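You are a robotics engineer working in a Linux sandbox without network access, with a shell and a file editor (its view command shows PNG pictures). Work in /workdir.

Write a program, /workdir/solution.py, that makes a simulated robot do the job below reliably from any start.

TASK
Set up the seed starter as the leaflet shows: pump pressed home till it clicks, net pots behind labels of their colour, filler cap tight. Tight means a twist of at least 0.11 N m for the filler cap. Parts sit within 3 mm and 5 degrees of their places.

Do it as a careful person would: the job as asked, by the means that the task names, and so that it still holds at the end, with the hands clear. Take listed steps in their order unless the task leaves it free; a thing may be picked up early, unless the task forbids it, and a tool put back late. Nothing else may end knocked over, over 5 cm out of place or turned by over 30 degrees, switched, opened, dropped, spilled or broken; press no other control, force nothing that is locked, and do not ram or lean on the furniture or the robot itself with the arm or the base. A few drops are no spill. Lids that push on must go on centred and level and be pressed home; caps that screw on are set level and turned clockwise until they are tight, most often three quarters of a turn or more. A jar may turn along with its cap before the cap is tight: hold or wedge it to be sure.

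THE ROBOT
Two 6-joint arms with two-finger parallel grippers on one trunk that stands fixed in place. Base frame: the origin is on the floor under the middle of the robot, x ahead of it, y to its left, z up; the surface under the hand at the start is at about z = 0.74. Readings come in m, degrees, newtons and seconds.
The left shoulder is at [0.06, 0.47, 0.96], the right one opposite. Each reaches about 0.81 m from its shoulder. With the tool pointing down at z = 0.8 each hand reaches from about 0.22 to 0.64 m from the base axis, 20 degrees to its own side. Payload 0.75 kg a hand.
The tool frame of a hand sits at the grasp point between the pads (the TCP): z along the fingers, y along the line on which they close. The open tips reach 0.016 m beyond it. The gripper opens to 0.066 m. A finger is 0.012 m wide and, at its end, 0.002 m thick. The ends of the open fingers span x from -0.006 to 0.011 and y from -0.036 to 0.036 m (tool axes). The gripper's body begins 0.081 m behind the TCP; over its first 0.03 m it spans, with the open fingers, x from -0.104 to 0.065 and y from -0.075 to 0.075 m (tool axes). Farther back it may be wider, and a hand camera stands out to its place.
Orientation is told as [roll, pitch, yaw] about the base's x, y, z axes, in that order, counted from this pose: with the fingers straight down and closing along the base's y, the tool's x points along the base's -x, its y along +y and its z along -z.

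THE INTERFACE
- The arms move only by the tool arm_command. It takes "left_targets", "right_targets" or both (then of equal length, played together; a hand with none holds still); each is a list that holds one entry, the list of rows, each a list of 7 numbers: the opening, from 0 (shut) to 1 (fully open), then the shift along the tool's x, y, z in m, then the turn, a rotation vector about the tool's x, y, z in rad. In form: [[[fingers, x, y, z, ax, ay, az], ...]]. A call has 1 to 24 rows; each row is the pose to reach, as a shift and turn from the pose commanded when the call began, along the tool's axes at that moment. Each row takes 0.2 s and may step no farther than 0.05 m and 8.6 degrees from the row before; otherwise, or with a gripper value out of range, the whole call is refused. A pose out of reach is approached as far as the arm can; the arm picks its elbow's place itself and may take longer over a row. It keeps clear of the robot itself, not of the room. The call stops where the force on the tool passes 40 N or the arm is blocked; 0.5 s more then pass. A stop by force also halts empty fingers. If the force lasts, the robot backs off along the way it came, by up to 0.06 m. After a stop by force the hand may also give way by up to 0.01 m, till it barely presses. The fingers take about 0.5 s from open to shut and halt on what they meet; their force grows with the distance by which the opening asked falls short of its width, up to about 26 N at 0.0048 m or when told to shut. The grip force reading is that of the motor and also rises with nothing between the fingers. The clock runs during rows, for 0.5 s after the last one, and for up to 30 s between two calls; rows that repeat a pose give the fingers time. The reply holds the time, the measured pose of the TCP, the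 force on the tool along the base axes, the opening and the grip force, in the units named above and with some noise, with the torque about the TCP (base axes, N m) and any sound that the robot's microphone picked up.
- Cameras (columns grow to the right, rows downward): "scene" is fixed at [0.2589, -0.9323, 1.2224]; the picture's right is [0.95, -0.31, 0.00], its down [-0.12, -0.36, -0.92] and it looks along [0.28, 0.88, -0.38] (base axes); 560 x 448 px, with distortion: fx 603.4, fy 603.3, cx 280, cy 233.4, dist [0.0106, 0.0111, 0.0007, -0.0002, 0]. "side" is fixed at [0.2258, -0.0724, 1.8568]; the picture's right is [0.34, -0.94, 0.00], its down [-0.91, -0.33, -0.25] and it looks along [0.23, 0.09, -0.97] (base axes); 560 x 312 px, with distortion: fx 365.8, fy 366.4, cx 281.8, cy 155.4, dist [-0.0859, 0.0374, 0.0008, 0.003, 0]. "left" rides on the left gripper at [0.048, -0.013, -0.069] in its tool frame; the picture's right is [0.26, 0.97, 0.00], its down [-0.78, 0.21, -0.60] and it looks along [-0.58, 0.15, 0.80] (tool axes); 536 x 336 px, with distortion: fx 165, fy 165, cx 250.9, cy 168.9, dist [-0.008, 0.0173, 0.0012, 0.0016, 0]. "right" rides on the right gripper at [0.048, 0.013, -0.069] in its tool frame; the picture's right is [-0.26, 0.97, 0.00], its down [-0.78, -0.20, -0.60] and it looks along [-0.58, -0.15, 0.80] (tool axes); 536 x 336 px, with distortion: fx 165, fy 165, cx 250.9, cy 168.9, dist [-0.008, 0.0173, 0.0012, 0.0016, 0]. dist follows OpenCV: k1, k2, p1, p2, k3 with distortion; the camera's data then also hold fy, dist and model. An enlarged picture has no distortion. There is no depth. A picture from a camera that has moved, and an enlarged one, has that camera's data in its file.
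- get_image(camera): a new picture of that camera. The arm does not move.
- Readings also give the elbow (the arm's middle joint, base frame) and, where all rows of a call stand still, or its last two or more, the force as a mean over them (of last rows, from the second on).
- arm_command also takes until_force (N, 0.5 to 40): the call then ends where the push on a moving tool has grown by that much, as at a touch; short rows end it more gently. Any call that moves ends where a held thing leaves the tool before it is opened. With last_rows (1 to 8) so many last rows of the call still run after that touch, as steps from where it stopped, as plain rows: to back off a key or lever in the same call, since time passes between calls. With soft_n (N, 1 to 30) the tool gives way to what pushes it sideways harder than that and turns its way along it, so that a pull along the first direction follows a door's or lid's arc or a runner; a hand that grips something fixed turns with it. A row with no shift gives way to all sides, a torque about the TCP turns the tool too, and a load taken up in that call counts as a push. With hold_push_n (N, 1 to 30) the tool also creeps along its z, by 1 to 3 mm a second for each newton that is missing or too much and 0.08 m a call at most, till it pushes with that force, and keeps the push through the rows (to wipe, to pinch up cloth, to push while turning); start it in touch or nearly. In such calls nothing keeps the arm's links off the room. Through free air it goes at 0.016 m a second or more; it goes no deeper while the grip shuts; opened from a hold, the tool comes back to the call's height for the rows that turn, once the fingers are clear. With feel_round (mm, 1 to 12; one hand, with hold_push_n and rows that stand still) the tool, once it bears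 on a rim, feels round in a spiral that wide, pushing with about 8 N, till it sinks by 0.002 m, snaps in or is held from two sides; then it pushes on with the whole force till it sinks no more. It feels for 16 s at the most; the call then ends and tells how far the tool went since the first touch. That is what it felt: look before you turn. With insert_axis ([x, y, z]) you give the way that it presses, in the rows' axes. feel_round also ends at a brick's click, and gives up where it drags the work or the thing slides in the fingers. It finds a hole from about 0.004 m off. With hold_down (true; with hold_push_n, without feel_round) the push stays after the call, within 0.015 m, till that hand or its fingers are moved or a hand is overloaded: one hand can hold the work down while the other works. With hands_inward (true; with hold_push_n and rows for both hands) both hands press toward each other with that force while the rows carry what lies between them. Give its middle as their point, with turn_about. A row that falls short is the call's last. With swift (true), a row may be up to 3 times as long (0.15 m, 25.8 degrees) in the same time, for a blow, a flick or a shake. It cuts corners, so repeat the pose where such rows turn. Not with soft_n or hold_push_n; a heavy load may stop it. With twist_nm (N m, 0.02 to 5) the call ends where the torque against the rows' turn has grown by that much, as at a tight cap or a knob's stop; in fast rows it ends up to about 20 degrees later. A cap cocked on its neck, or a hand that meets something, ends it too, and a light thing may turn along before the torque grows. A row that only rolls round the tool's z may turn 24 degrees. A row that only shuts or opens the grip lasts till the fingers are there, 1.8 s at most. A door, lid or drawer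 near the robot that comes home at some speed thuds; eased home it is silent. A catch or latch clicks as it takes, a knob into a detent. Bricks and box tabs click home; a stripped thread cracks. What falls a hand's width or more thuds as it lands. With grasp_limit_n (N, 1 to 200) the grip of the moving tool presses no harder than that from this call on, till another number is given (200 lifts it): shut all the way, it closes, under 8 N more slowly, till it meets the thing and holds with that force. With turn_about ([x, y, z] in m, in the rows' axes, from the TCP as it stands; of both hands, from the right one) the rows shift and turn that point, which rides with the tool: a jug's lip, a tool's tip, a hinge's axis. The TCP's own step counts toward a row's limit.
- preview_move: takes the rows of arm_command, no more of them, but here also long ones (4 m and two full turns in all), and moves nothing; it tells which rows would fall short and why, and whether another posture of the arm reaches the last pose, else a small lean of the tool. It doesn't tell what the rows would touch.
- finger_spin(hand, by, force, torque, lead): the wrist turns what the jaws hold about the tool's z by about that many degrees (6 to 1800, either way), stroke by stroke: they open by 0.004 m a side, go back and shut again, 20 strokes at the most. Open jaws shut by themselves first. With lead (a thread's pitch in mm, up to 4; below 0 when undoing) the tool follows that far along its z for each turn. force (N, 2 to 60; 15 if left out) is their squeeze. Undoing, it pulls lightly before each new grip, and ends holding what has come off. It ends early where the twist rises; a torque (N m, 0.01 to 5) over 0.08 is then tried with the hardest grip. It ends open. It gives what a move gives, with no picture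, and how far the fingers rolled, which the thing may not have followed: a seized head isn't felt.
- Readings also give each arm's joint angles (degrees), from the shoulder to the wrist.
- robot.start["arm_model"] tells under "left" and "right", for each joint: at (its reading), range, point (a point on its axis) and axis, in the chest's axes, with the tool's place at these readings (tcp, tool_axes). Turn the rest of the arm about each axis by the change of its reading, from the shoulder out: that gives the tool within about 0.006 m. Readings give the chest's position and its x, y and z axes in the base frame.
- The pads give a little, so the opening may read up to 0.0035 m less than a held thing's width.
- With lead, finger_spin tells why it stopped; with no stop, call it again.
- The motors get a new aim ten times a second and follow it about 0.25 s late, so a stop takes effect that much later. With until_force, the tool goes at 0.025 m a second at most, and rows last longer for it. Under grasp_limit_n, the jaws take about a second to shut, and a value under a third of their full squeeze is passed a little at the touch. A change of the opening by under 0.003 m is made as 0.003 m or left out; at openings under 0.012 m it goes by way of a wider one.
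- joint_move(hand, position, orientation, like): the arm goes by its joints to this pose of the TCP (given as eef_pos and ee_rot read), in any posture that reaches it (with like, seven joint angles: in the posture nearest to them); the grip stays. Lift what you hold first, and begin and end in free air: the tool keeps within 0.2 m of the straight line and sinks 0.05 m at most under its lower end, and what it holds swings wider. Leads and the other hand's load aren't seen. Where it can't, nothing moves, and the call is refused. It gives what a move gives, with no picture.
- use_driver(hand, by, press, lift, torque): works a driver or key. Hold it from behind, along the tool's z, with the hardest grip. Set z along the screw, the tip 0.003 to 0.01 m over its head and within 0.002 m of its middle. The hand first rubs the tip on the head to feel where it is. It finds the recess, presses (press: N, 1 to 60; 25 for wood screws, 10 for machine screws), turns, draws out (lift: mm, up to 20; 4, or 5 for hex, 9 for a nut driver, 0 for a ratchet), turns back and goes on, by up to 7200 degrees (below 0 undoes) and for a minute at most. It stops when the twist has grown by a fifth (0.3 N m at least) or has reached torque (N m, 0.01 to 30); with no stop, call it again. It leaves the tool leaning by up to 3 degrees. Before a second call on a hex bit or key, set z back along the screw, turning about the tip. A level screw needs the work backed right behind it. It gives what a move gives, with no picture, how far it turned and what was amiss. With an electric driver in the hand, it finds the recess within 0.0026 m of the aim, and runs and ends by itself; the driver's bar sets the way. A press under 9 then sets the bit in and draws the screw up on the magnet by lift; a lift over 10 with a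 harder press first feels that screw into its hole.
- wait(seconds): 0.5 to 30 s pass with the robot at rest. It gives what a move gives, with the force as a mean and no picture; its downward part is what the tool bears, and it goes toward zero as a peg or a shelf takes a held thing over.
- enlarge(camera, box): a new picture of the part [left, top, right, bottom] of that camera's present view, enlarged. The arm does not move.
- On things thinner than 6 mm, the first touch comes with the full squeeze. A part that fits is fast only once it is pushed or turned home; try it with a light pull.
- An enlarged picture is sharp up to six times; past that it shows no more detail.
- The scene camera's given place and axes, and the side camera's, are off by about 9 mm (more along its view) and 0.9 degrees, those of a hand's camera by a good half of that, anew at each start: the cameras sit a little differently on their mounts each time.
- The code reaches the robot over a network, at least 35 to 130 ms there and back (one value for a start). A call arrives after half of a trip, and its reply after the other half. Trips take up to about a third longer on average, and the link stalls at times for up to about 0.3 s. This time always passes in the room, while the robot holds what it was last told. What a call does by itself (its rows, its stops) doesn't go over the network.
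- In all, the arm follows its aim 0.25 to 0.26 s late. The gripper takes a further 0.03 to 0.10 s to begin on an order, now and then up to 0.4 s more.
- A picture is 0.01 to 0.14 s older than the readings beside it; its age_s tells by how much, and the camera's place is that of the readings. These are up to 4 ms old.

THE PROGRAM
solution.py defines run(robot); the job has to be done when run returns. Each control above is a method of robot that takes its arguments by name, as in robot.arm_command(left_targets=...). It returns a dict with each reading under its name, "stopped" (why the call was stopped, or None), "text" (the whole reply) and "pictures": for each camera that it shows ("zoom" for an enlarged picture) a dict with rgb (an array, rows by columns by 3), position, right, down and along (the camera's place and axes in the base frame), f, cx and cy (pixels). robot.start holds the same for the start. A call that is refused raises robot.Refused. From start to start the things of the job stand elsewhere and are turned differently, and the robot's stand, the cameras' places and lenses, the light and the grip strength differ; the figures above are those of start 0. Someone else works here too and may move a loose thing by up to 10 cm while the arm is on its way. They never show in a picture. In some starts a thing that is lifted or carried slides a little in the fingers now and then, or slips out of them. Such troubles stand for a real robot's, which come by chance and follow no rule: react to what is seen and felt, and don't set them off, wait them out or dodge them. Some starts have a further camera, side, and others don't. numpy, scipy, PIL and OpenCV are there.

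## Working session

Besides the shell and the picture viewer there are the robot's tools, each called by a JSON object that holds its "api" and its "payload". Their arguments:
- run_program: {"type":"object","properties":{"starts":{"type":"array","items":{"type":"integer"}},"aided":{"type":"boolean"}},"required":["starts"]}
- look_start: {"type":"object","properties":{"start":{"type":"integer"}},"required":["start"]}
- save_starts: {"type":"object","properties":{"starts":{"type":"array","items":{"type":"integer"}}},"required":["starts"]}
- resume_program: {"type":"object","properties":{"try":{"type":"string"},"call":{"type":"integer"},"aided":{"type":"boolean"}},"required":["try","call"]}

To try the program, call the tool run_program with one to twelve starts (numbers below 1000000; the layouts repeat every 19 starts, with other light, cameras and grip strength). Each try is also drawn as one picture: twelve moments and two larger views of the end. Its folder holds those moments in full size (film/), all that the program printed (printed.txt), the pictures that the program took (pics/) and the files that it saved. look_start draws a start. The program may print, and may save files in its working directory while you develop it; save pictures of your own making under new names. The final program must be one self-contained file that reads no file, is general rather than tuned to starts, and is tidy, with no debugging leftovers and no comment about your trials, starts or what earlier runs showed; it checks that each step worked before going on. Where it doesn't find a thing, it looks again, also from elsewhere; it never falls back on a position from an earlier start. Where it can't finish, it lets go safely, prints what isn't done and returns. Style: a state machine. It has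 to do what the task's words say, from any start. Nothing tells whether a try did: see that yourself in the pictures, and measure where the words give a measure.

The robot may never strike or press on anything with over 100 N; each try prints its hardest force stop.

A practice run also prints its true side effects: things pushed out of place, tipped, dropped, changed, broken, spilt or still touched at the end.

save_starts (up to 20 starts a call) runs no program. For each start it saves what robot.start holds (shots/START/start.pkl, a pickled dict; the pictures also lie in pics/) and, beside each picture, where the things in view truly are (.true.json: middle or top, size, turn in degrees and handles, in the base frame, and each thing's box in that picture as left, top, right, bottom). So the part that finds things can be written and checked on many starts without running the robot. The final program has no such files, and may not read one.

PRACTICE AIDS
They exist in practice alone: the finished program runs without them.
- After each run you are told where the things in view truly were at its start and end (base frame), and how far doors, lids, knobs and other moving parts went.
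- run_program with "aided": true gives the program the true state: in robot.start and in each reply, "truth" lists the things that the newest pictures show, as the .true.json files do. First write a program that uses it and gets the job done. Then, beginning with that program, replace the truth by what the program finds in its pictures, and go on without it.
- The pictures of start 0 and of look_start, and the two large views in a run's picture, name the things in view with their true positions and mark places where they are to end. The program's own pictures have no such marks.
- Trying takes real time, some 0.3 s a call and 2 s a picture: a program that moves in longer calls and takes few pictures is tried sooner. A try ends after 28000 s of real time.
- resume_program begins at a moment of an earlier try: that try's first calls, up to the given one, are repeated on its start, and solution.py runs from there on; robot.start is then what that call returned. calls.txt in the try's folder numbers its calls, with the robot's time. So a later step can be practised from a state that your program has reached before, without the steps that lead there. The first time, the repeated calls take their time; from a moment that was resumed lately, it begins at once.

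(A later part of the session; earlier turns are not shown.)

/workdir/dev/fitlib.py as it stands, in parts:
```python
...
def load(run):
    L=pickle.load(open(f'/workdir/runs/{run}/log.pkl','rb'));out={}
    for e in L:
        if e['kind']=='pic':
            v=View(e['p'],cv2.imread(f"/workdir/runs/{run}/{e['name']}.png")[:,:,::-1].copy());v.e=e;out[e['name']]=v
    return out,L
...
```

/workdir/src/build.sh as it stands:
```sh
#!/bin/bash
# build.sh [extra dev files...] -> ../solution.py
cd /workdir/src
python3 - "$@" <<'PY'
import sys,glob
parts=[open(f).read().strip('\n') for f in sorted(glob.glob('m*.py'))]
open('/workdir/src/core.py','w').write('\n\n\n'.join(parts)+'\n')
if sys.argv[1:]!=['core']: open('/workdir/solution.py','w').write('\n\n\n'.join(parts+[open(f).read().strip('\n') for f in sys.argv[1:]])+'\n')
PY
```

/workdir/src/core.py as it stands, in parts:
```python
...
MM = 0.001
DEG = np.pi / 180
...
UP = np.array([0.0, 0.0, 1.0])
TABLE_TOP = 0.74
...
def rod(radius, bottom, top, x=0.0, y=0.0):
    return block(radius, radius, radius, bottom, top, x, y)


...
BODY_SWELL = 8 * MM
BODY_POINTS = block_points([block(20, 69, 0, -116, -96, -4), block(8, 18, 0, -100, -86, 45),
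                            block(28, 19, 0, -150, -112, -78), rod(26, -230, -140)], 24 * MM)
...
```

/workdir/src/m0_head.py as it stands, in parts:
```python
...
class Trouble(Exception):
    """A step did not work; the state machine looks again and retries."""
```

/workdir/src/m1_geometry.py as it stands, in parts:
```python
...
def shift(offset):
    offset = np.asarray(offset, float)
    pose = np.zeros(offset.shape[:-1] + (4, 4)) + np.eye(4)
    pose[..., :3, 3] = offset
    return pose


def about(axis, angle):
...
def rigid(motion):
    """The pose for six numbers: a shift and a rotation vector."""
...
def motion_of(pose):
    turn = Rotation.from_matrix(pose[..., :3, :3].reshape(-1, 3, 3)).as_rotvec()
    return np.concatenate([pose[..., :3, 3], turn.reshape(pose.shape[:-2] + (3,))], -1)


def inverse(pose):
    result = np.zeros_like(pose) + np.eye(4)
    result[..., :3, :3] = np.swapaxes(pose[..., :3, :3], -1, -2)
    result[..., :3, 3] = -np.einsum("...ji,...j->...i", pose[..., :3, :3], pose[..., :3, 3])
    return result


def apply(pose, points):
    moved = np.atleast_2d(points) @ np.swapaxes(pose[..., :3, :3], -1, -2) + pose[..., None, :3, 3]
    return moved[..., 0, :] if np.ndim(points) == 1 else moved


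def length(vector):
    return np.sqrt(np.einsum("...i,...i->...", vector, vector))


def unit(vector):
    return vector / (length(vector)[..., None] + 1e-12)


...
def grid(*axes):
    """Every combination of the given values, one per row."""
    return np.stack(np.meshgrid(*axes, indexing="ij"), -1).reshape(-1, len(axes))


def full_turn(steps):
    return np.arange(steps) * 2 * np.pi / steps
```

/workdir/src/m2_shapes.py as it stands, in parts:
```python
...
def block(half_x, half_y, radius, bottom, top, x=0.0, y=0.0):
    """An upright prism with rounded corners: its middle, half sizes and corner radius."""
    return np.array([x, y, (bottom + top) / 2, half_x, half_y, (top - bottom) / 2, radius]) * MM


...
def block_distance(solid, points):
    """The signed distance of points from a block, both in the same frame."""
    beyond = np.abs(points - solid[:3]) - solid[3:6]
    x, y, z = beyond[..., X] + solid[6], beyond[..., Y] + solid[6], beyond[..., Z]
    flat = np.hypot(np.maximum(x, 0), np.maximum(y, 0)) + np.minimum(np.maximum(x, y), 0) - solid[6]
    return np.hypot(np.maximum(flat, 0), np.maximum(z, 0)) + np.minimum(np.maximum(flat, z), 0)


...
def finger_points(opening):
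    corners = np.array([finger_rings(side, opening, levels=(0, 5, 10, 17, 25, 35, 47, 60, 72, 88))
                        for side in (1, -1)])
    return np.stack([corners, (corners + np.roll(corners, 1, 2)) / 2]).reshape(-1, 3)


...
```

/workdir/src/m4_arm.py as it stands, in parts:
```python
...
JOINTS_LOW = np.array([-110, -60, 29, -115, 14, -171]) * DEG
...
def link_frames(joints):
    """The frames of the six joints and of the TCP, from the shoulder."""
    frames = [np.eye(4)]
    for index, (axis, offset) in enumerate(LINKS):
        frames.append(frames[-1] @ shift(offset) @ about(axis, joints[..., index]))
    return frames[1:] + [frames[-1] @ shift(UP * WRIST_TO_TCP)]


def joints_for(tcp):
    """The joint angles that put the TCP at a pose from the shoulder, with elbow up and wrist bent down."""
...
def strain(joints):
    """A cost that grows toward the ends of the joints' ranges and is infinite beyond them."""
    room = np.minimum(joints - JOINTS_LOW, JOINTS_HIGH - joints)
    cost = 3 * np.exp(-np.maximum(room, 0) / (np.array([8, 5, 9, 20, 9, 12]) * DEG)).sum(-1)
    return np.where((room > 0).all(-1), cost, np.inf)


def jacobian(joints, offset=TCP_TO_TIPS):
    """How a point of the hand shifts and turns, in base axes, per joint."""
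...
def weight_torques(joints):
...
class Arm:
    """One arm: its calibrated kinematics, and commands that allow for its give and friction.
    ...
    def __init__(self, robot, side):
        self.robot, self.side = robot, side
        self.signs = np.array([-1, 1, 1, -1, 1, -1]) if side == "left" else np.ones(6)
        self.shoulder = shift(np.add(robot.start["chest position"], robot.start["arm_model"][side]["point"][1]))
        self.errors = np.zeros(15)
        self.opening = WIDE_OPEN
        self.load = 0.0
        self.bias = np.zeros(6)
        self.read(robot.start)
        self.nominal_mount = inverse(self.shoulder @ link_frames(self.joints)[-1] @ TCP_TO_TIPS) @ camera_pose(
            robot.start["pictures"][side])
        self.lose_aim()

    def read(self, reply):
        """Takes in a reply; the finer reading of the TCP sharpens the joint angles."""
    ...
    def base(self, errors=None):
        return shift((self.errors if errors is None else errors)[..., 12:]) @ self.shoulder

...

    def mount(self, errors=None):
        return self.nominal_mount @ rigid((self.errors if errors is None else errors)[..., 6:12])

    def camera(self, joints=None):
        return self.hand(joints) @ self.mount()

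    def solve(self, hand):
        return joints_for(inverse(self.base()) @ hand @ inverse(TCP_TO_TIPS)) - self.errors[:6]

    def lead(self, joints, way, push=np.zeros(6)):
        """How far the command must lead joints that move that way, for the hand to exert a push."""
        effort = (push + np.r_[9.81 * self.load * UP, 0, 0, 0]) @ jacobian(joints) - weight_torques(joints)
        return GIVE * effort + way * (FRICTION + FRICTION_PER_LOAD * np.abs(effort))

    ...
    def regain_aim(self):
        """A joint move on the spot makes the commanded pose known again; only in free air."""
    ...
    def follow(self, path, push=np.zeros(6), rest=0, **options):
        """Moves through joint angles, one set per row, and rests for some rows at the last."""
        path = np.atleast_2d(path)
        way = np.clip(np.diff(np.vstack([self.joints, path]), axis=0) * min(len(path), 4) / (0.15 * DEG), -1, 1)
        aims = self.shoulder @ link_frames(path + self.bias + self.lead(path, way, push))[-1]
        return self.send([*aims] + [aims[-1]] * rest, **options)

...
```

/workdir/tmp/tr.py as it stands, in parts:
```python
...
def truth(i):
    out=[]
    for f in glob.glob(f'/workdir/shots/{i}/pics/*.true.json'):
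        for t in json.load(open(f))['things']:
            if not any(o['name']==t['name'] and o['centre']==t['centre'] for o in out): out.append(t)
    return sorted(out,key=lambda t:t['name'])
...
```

```bash
cd /workdir; cat > src/m5_world.py <<'E'
# ----------------------------------------------------------------------------- the world

FAR = 50 * MM


@dataclass(eq=False)
class Obstacle:
    solids: list
    pose: np.ndarray

    def distance(self, points):
        """The signed distance of points from the obstacle, but no more than FAR."""
        local = apply(inverse(self.pose), points)
        solids = np.array(self.solids)
        low, high = (solids[:, :3] - solids[:, 3:6]).min(0) - FAR, (solids[:, :3] + solids[:, 3:6]).max(0) + FAR
        near = ((local > low) & (local < high)).all(-1)
        distance = np.full(near.shape, FAR)
        if near.any():
            distance[near] = np.minimum(np.min([block_distance(solid, local[near]) for solid in solids], 0), FAR)
        return distance


class Thing(Obstacle):
    """A part of the kit, where it is believed to be."""

    def __init__(self, kind, pose):
        super().__init__(kind.solids, pose)
        self.kind = kind

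    @property
    def centre(self):
        return apply(self.pose, self.kind.mesh.centre)

    @property
    def points(self):
        return apply(self.pose, self.kind.points)


ROBOT_BASE = Obstacle([block(200, 700, 0, 700, 775), block(120, 700, 0, 700, 1300)], np.eye(4))
UNSURVEYED = Obstacle([block(400, 800, 0, 700, 895, 600), block(100, 800, 0, 700, 1100, 800)], np.eye(4))
HAND_SOLIDS = [block(30, 58, 20, -90, 0), block(80, 75, 40, -150, -85, -28), rod(40, -250, -150)]
FOREARM_RADIUS = 45 * MM


class World:
    """What stands on the table, and how much room it leaves to the arms."""

    def __init__(self, arms):
        self.arms = arms
        self.things = []
        self.fixtures = [ROBOT_BASE, UNSURVEYED]
        self.mat = None

    def distance(self, points, ignore=()):
        distance = np.minimum(points[..., Z] - TABLE_TOP, FAR)
        for obstacle in self.fixtures + self.things:
            if obstacle not in ignore:
                distance = np.minimum(distance, obstacle.distance(points))
        return distance

    def room(self, arm, joints, opening=None, ignore=(), cargo=True):
        """The least distance between the arm, with what it holds, and anything else, for each set of joints."""
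        hand = arm.hand(joints)
        own = [finger_points(arm.width if opening is None else opening), BODY_POINTS]
        if arm.held and cargo:
            own.append(apply(arm.hold, arm.held.kind.points))
        forearm = apply(arm.forearm(joints), np.outer([0.2, 0.25, 0.3], UP))
        points = np.concatenate([forearm, apply(hand, np.vstack(own))], -2)
        swell = np.zeros(points.shape[-2])
        swell[:3], swell[3 + len(own[0]):][:len(BODY_POINTS)] = FOREARM_RADIUS, BODY_SWELL
        distance = self.distance(points, (*ignore, arm.held))
        for other in self.arms:
            if other is not arm:
                for limb in Obstacle(HAND_SOLIDS, other.hand()), Obstacle([rod(45, 0, 300)], other.forearm()):
                    distance = np.minimum(distance, limb.distance(points))
        return np.where(distance < FAR, distance - swell, FAR).min(-1)

    def route(self, arm, goal, margin=22 * MM):
        """Joint angles that lead to the goal, with the shoulder raised as far as the way needs; or None."""
        best, best_room = None, -np.inf
        for lift in np.array([0, 4, 8, 13, 19, 26, 35]) * DEG:
            ends = [arm.joints, goal]
            raised = [end - np.eye(6)[1] * np.clip(end[1] - JOINTS_LOW[1], 0, lift) for end in ends]
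            path = joint_path(arm, [ends[0], *raised, ends[1]])
            room = self.room(arm, path)
            along = np.r_[0, np.cumsum(length(np.diff(arm.hand(path)[:, :3, 3], axis=0)))]
            needed = np.minimum(margin, np.minimum(room[0] + 0.15 * along, room[-1] + 0.15 * (along[-1] - along)))
            spare = (room - needed).min()
            if spare > -3 * MM:
                return path[1:]
            if spare > best_room and room.min() > min(6 * MM, room[0] - MM, room[-1] - MM):
                best, best_room = path[1:], spare
        return best

    def travel(self, arm, goal):
        """Takes the arm through free air to the given joint angles."""
        arm.regain_aim()
        path = self.route(arm, goal)
        if path is None:
            raise Trouble(f"no free way for the {arm.side} arm")
        arm.bias = np.zeros(6)
        if arm.follow(path, rest=1):
            raise Trouble(f"the {arm.side} arm was stopped on its way: {arm.reply['stopped']}")


def joint_path(arm, corners):
    """Joint angles along straight lines between corners, a row apart."""
    path = [corners[0]]
    for start, end in zip(corners, corners[1:]):
        hands = arm.hand(np.linspace(start, end, 9))
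        steps = motion_of(inverse(hands[:-1]) @ hands[1:])
        stride = 28 * MM if arm.held else 36 * MM
        rows = int(np.ceil(8 * max(length(steps[:, :3]).max() / stride, length(steps[:, 3:]).max() / (7.5 * DEG))
                           - 1e-6))
        path += list(np.linspace(start, end, rows + 1)[1:])
    return np.array(path + [corners[-1]] * (len(path) == 1))
E
python3 - <<'E'
import re
p='src/m4_arm.py';s=open(p).read()
s=s.replace("""        self.load = 0.0
""","""        self.held, self.hold = None, None
""")
s=s.replace("""    def mount(self, errors=None):""","""    def forearm(self, joints=None):
        return self.base() @ link_frames(self.joints if joints is None else joints)[2]

    def mount(self, errors=None):""")
s=s.replace("""        effort = (push + np.r_[9.81 * self.load * UP, 0, 0, 0]) @ jacobian(joints) - weight_torques(joints)""","""        weight = 9.81 * self.held.kind.mass if self.held else 0.0
        effort = (push + np.r_[weight * UP, 0, 0, 0]) @ jacobian(joints) - weight_torques(joints)""")
open(p,'w').write(s)
E
cat > src/m6_views.py <<'E'
# ------------------------------------------------------------------------------ pictures

GAZE = np.arctan(0.56)


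class View:
    """An enlarged picture from a hand camera, with the arm's state when it was taken."""

    def __init__(self, arm, picture):
        self.arm, self.joints, self.width = arm, arm.joints, arm.width
        self.rgb, self.focal = picture["rgb"], picture["f"]
        self.centre = np.array([picture["cx"], picture["cy"]]) - 0.5


def snap(arm, point, field):
    """A picture around a point, high enough to show a field of that size there."""
    lens = arm.robot.start["pictures"][arm.side]
    size = np.array(lens["rgb"].shape[1::-1])
    seen = apply(inverse(arm.camera()), point)
    depth = max(seen[Z], 0.02)
    half = size / 2 * np.clip(field * lens["f"] / depth / size[1], 1 / 6, 0.75)
    middle = np.clip(seen[:2] / depth * lens["f"] + [lens["cx"], lens["cy"]], half, size - half)
    box = np.round(np.r_[middle - half, middle + half]).astype(int).tolist()
    return View(arm, arm.robot.enlarge(camera=arm.side, box=box)["pictures"]["zoom"])


def viewpoints(arm, point, distances):
    """Joint angles from which the camera has a point clear of the fingers, and the ways from it to the camera."""
    distance, bearing, slant, roll = grid(distances, full_turn(16), np.array([8, 20, 32, 44, 56]) * DEG,
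                                          full_turn(16)).T
    frames = shift(point) @ about(Z, bearing) @ about(Y, slant) @ about(Z, roll) @ shift(np.outer(distance, UP))
    joints = arm.solve(frames @ about(X, np.pi - GAZE) @ inverse(arm.mount()))
    usable = strain(joints) < 3
    return joints[usable], frames[usable, :3, Z]


def visit(world, arm, joints, cost, margin=25 * MM):
    """Moves to the cheapest of the given postures that has room and a way to it; tells whether there was one."""
    order = np.argsort(cost)
    for first in range(0, min(len(order), 240), 24):
        batch = joints[order[first:first + 24]]
        for goal in batch[world.room(arm, batch) > margin][:3]:
            if world.route(arm, goal) is not None:
                world.travel(arm, goal)
                return True
    return False


def journey(arm, joints):
    """A cost for the length of the way to each posture."""
    return length((joints - arm.joints) * [1.5, 1.5, 1, 0.6, 0.6, 0.4])
E
cat > src/dev_log.py <<'E'
import pickle as _pickle, time as _time, os as _os


class Logged:
    """Development only: records every call."""

    def __init__(self, robot):
        self._robot, self.start, self.Refused = robot, robot.start, robot.Refused
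        self.calls, self.truth, self.count = [], robot.start.get("truth"), 0
        self.note = ""

    def __getattr__(self, name):
        def call(**arguments):
            reply = getattr(self._robot, name)(**arguments)
            self.count += 1
            kept = dict(reply)
            kept["pictures"] = {key: {**picture, "rgb": cv2.imencode(".png", picture["rgb"])[1]}
                                for key, picture in (reply.get("pictures") or {}).items()}
            self.truth = reply.get("truth") or self.truth
            self.calls.append((name, arguments, kept, self.note, _time.process_time()))
            return reply
        return call

    def save(self, **more):
        _pickle.dump(dict(start=self.start, calls=self.calls, **more), open("log.pkl", "wb"))
E
cat > src/dev_collect.py <<'E'
def run(robot):
    cv2.setNumThreads(1)
    robot = Logged(robot)
    try:
        collect(robot)
    finally:
        robot.save()


def collect(robot):
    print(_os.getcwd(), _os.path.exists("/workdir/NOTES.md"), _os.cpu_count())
    arms = [Arm(robot, side) for side in ("left", "right")]
    world = World(arms)
    rest = np.array([0, -25, 105, 0, 85, 0]) * DEG
    for arm in arms:
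        world.travel(arm, rest)
    for arm, sign in zip(arms, (1, -1)):
        robot.note = "survey"
        for x, y in [(.28, .36), (.41, .36), (.54, .36), (.67, .36), (.67, .1), (.54, .1), (.41, .1), (.28, .1)]:
            point = np.array([x, y * sign, TABLE_TOP])
            joints, ways = viewpoints(arm, point, [0.33, 0.38])
            right = arm.camera(joints)[:, :3, X]
            cost = strain(joints) + 4 * np.arccos(ways[:, Z]) + 4 * right[:, X] ** 2 + 0.5 * journey(arm, joints)
            if visit(world, arm, joints, cost):
                snap(arm, point, 0.3)
            else:
                print("no view", x, y)
        robot.note = "tank"
        tank = [t for t in robot.truth if "tank" in t["name"]] or [t for t in robot.start["truth"] if "tank" in t["name"]]
        point = np.array(tank[0]["centre"])
        taken = []
        for _ in range(5):
            joints, ways = viewpoints(arm, point, [0.24, 0.3])
            novelty = np.min([length(joints - earlier) for earlier in taken], 0) if taken else 0
            if visit(world, arm, joints, strain(joints) + np.arccos(ways[:, Z]) - 2 * np.minimum(novelty, 1.5)):
                taken.append(arm.joints)
                snap(arm, point, 0.23)
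                robot.note = "fingers"
                snap(arm, apply(arm.hand(), np.array([0, 0, -0.012])), 0.08)
                robot.note = "tank"
        world.travel(arm, rest)
    print("done", robot.count, arm.reply["time"], _time.process_time())
E
cat > tmp/fake.py <<'E'
import pickle,sys,numpy as np
sys.path.insert(0,'/workdir/src');sys.path.insert(0,'/workdir/tmp')
from scipy.spatial.transform import Rotation
class Fake:
    """kinematic stand-in"""
    class Refused(Exception): pass
    def __init__(s,i,C):
        s.C=C;s.start=pickle.load(open(f'/workdir/shots/{i}/start.pkl','rb'));s.r={k:v for k,v in s.start.items() if k!='pictures'};s.t=0
        from tr import truth
        s.start['truth']=truth(i);s.cmd={};s.n=0
    def set(s,h,T):
        C=s.C;s.cmd[h]=T;sh=C.shift([.06,.47 if h=='left' else -.47,.96]);q=C.joints_for(C.inverse(sh)@T)
        q=q+C.GIVE*C.weight_torques(q);T=sh@C.link_frames(q)[-1]
        sg=np.array([-1,1,1,-1,1,-1]) if h=='left' else 1
        s.r=dict(s.r);s.r[h+'_joint angles']=np.insert(np.degrees(q)*sg,2,0).round(1).tolist();s.r[h+'_eef_pos']=T[:3,3].round(4).tolist()
        s.r[h+'_ee_rot']=Rotation.from_matrix((T@C.TOOL_DOWN)[:3,:3]).as_euler('xyz',degrees=True).round(1).tolist();s.r['time']=s.t;s.r['stopped']=None;s.r['text']=''
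    def joint_move(s,hand,position,orientation,like=None):
        T=s.C.shift(position);T[:3,:3]=Rotation.from_euler('xyz',orientation,degrees=True).as_matrix();s.t+=1;s.set(hand,T@s.C.TOOL_DOWN);return s.r
    def arm_command(s,**k):
        for h in('left','right'):
            if h+'_targets' in k:
                rows=np.array(k[h+'_targets'][0]);s.t+=.5+.2*len(rows);s.n+=1;s.set(h,s.cmd[h]@s.C.rigid(rows[-1,1:]));s.r[h+'_gripper_width']=rows[-1,0]*.066
        return s.r
    def wait(s,seconds): s.t+=seconds;return s.r
    def enlarge(s,camera,box):
        s.t+=.5;p=dict(s.start['pictures'][camera]);return dict(pictures=dict(zoom=p))
E
src/build.sh dev_log.py dev_collect.py; export OMP_NUM_THREADS=1 OPENBLAS_NUM_THREADS=1; cd tmp; python3 - <<'E'
import sys;sys.path.insert(0,'/workdir');sys.path.insert(0,'/workdir/tmp')
import solution as C,fake,numpy as np
np.set_printoptions(precision=3,suppress=True,linewidth=170)
r=fake.Fake(1,C)
o=C.snap
def snap(arm,p,f):
    e=arm.camera()[:3,3];print(arm.side,p,'q',np.degrees(arm.joints).round(),'eye',e,'tip',arm.hand()[:3,3],'slant',np.degrees(np.arccos(C.unit(e-p)[2])).round());return o(arm,p,f)
C.snap=snap
C.run(r)
E
```

```text
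/workdir/tmp True 2
left [0.28 0.36 0.74] q [-10. -18. 113.  -8.  89.   6.] eye [0.259 0.408 1.113] tip [0.297 0.398 1.023] slant 8.0
left [0.41 0.36 0.74] q [-14.   3.  99.  -3.  78.   2.] eye [0.37  0.376 1.065] tip [0.415 0.373 0.979] slant 8.0
left [0.54 0.36 0.74] q [-12.  29.  61.   0.  90.   2.] eye [0.497 0.362 1.063] tip [0.542 0.364 0.977] slant 8.0
left [0.67 0.36 0.74] q [-12.  35.  44.   3.  89.   3.] eye [0.543 0.362 1.093] tip [0.606 0.364 1.018] slant 20.0
left [0.67 0.1  0.74] q [-20.  32.  55. -17.  70.  -1.] eye [0.524 0.241 1.067] tip [0.591 0.21  1.002] slant 32.0
left [0.54 0.1  0.74] q [-31.  30.  61.  -9.  76. -14.] eye [0.457 0.179 1.054] tip [0.512 0.16  0.976] slant 20.0
left [0.41 0.1  0.74] q [-41.  27.  63.  -5.  87. -26.] eye [0.374 0.133 1.071] tip [0.417 0.126 0.983] slant 8.0
left [0.28 0.1  0.74] q [-45.  21.  76. -13.  89. -29.] eye [0.309 0.133 1.07 ] tip [0.334 0.125 0.976] slant 8.0
left [0.576 0.053 0.791] q [ -31.   27.   69.  -13.   61. -102.] eye [0.507 0.126 1.069] tip [0.528 0.138 0.974] slant 20.0
left [0.525 0.142 0.985] q [ -31.   27.   69.  -13.   61. -102.] eye [0.507 0.126 1.069] tip [0.528 0.138 0.974] slant 16.0
left [0.576 0.053 0.791] q [-44.  28.  65.   7.  64. 126.] eye [0.503 0.122 1.071] tip [0.495 0.085 0.981] slant 20.0
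left [0.491 0.088 0.992] q [-44.  28.  65.   7.  64. 126.] eye [0.503 0.122 1.071] tip [0.495 0.085 0.981] slant 25.0
left [0.576 0.053 0.791] q [-31.  26.  68. -13.  61. -11.] eye [0.463 0.168 1.05 ] tip [0.53  0.138 0.984] slant 32.0
left [0.526 0.143 0.995] q [-31.  26.  68. -13.  61. -11.] eye [0.463 0.168 1.05 ] tip [0.53  0.138 0.984] slant 51.0
left [0.576 0.053 0.791] q [-52.  31.  65.  23.  64.  45.] eye [0.429 0.111 1.041] tip [0.473 0.059 0.971] slant 32.0
left [0.467 0.06  0.982] q [-52.  31.  65.  23.  64.  45.] eye [0.429 0.111 1.041] tip [0.473 0.059 0.971] slant 47.0
left [0.576 0.053 0.791] q [-15.  23.  95. -58.  47.  82.] eye [0.481 0.283 0.953] tip [0.53  0.203 0.927] slant 57.0
left [0.527 0.211 0.935] q [-15.  23.  95. -58.  47.  82.] eye [0.481 0.283 0.953] tip [0.53  0.203 0.927] slant 78.0
right [ 0.28 -0.36  0.74] q [ 10. -17. 112.   8.  89.  -6.] eye [ 0.259 -0.408  1.113] tip [ 0.298 -0.397  1.025] slant 8.0
right [ 0.41 -0.36  0.74] q [14.  3. 98.  3. 78. -2.] eye [ 0.37  -0.375  1.065] tip [ 0.417 -0.372  0.98 ] slant 8.0
right [ 0.54 -0.36  0.74] q [13. 29. 61. -0. 90. -2.] eye [ 0.497 -0.362  1.063] tip [ 0.544 -0.363  0.978] slant 8.0
right [ 0.67 -0.36  0.74] q [  4.  32.  60.   8.  76. 147.] eye [ 0.64  -0.395  1.061] tip [ 0.615 -0.398  0.967] slant 8.0
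right [ 0.67 -0.1   0.74] q [32. 28. 60. -1. 66. 17.] eye [ 0.482 -0.176  1.069] tip [ 0.558 -0.159  1.011] slant 32.0
right [ 0.54 -0.1   0.74] q [30. 32. 59.  9. 77. 14.] eye [ 0.463 -0.181  1.045] tip [ 0.518 -0.161  0.968] slant 20.0
right [ 0.41 -0.1   0.74] q [41. 27. 62.  5. 88. 26.] eye [ 0.374 -0.133  1.071] tip [ 0.419 -0.125  0.985] slant 8.0
right [ 0.28 -0.1   0.74] q [45. 21. 75. 13. 89. 29.] eye [ 0.309 -0.133  1.07 ] tip [ 0.335 -0.124  0.977] slant 8.0
right [0.576 0.053 0.791] q [ 49.  32.  66.  -8.  51. 103.] eye [ 0.429 -0.004  1.041] tip [ 0.486 -0.019  0.964] slant 32.0
right [ 0.481 -0.023  0.974] q [ 49.  32.  66.  -8.  51. 103.] eye [ 0.429 -0.004  1.041] tip [ 0.486 -0.019  0.964] slant 39.0
right [0.576 0.053 0.791] q [ 53.  35.  61. -14.  55. -90.] eye [ 0.463 -0.056  1.041] tip [0.472 0.003 0.964] slant 32.0
right [ 0.466 -0.001  0.974] q [ 53.  35.  61. -14.  55. -90.] eye [ 0.463 -0.056  1.041] tip [0.472 0.003 0.964] slant 40.0
right [0.576 0.053 0.791] q [42. 27. 74.  7. 42.  1.] eye [ 0.429 -0.097  1.011] tip [ 0.5   -0.046  0.969] slant 44.0
right [ 0.496 -0.052  0.979] q [42. 27. 74.  7. 42.  1.] eye [ 0.429 -0.097  1.011] tip [ 0.5   -0.046  0.969] slant 68.0
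right [0.576 0.053 0.791] q [ 28.  29.  84.  53.  40. -67.] eye [ 0.481 -0.18   0.95 ] tip [ 0.53  -0.099  0.925] slant 58.0
right [ 0.527 -0.108  0.933] q [ 28.  29.  84.  53.  40. -67.] eye [ 0.481 -0.18   0.95 ] tip [ 0.53  -0.099  0.925] slant 79.0
right [0.576 0.053 0.791] q [30. 45. 45. 28. 68. 53.] eye [ 0.515 -0.091  1.04 ] tip [ 0.558 -0.071  0.955] slant 32.0
right [ 0.557 -0.078  0.965] q [30. 45. 45. 28. 68. 53.] eye [ 0.515 -0.091  1.04 ] tip [ 0.558 -0.071  0.955] slant 30.0
done 73 107.70000000000003 0.877695091
```

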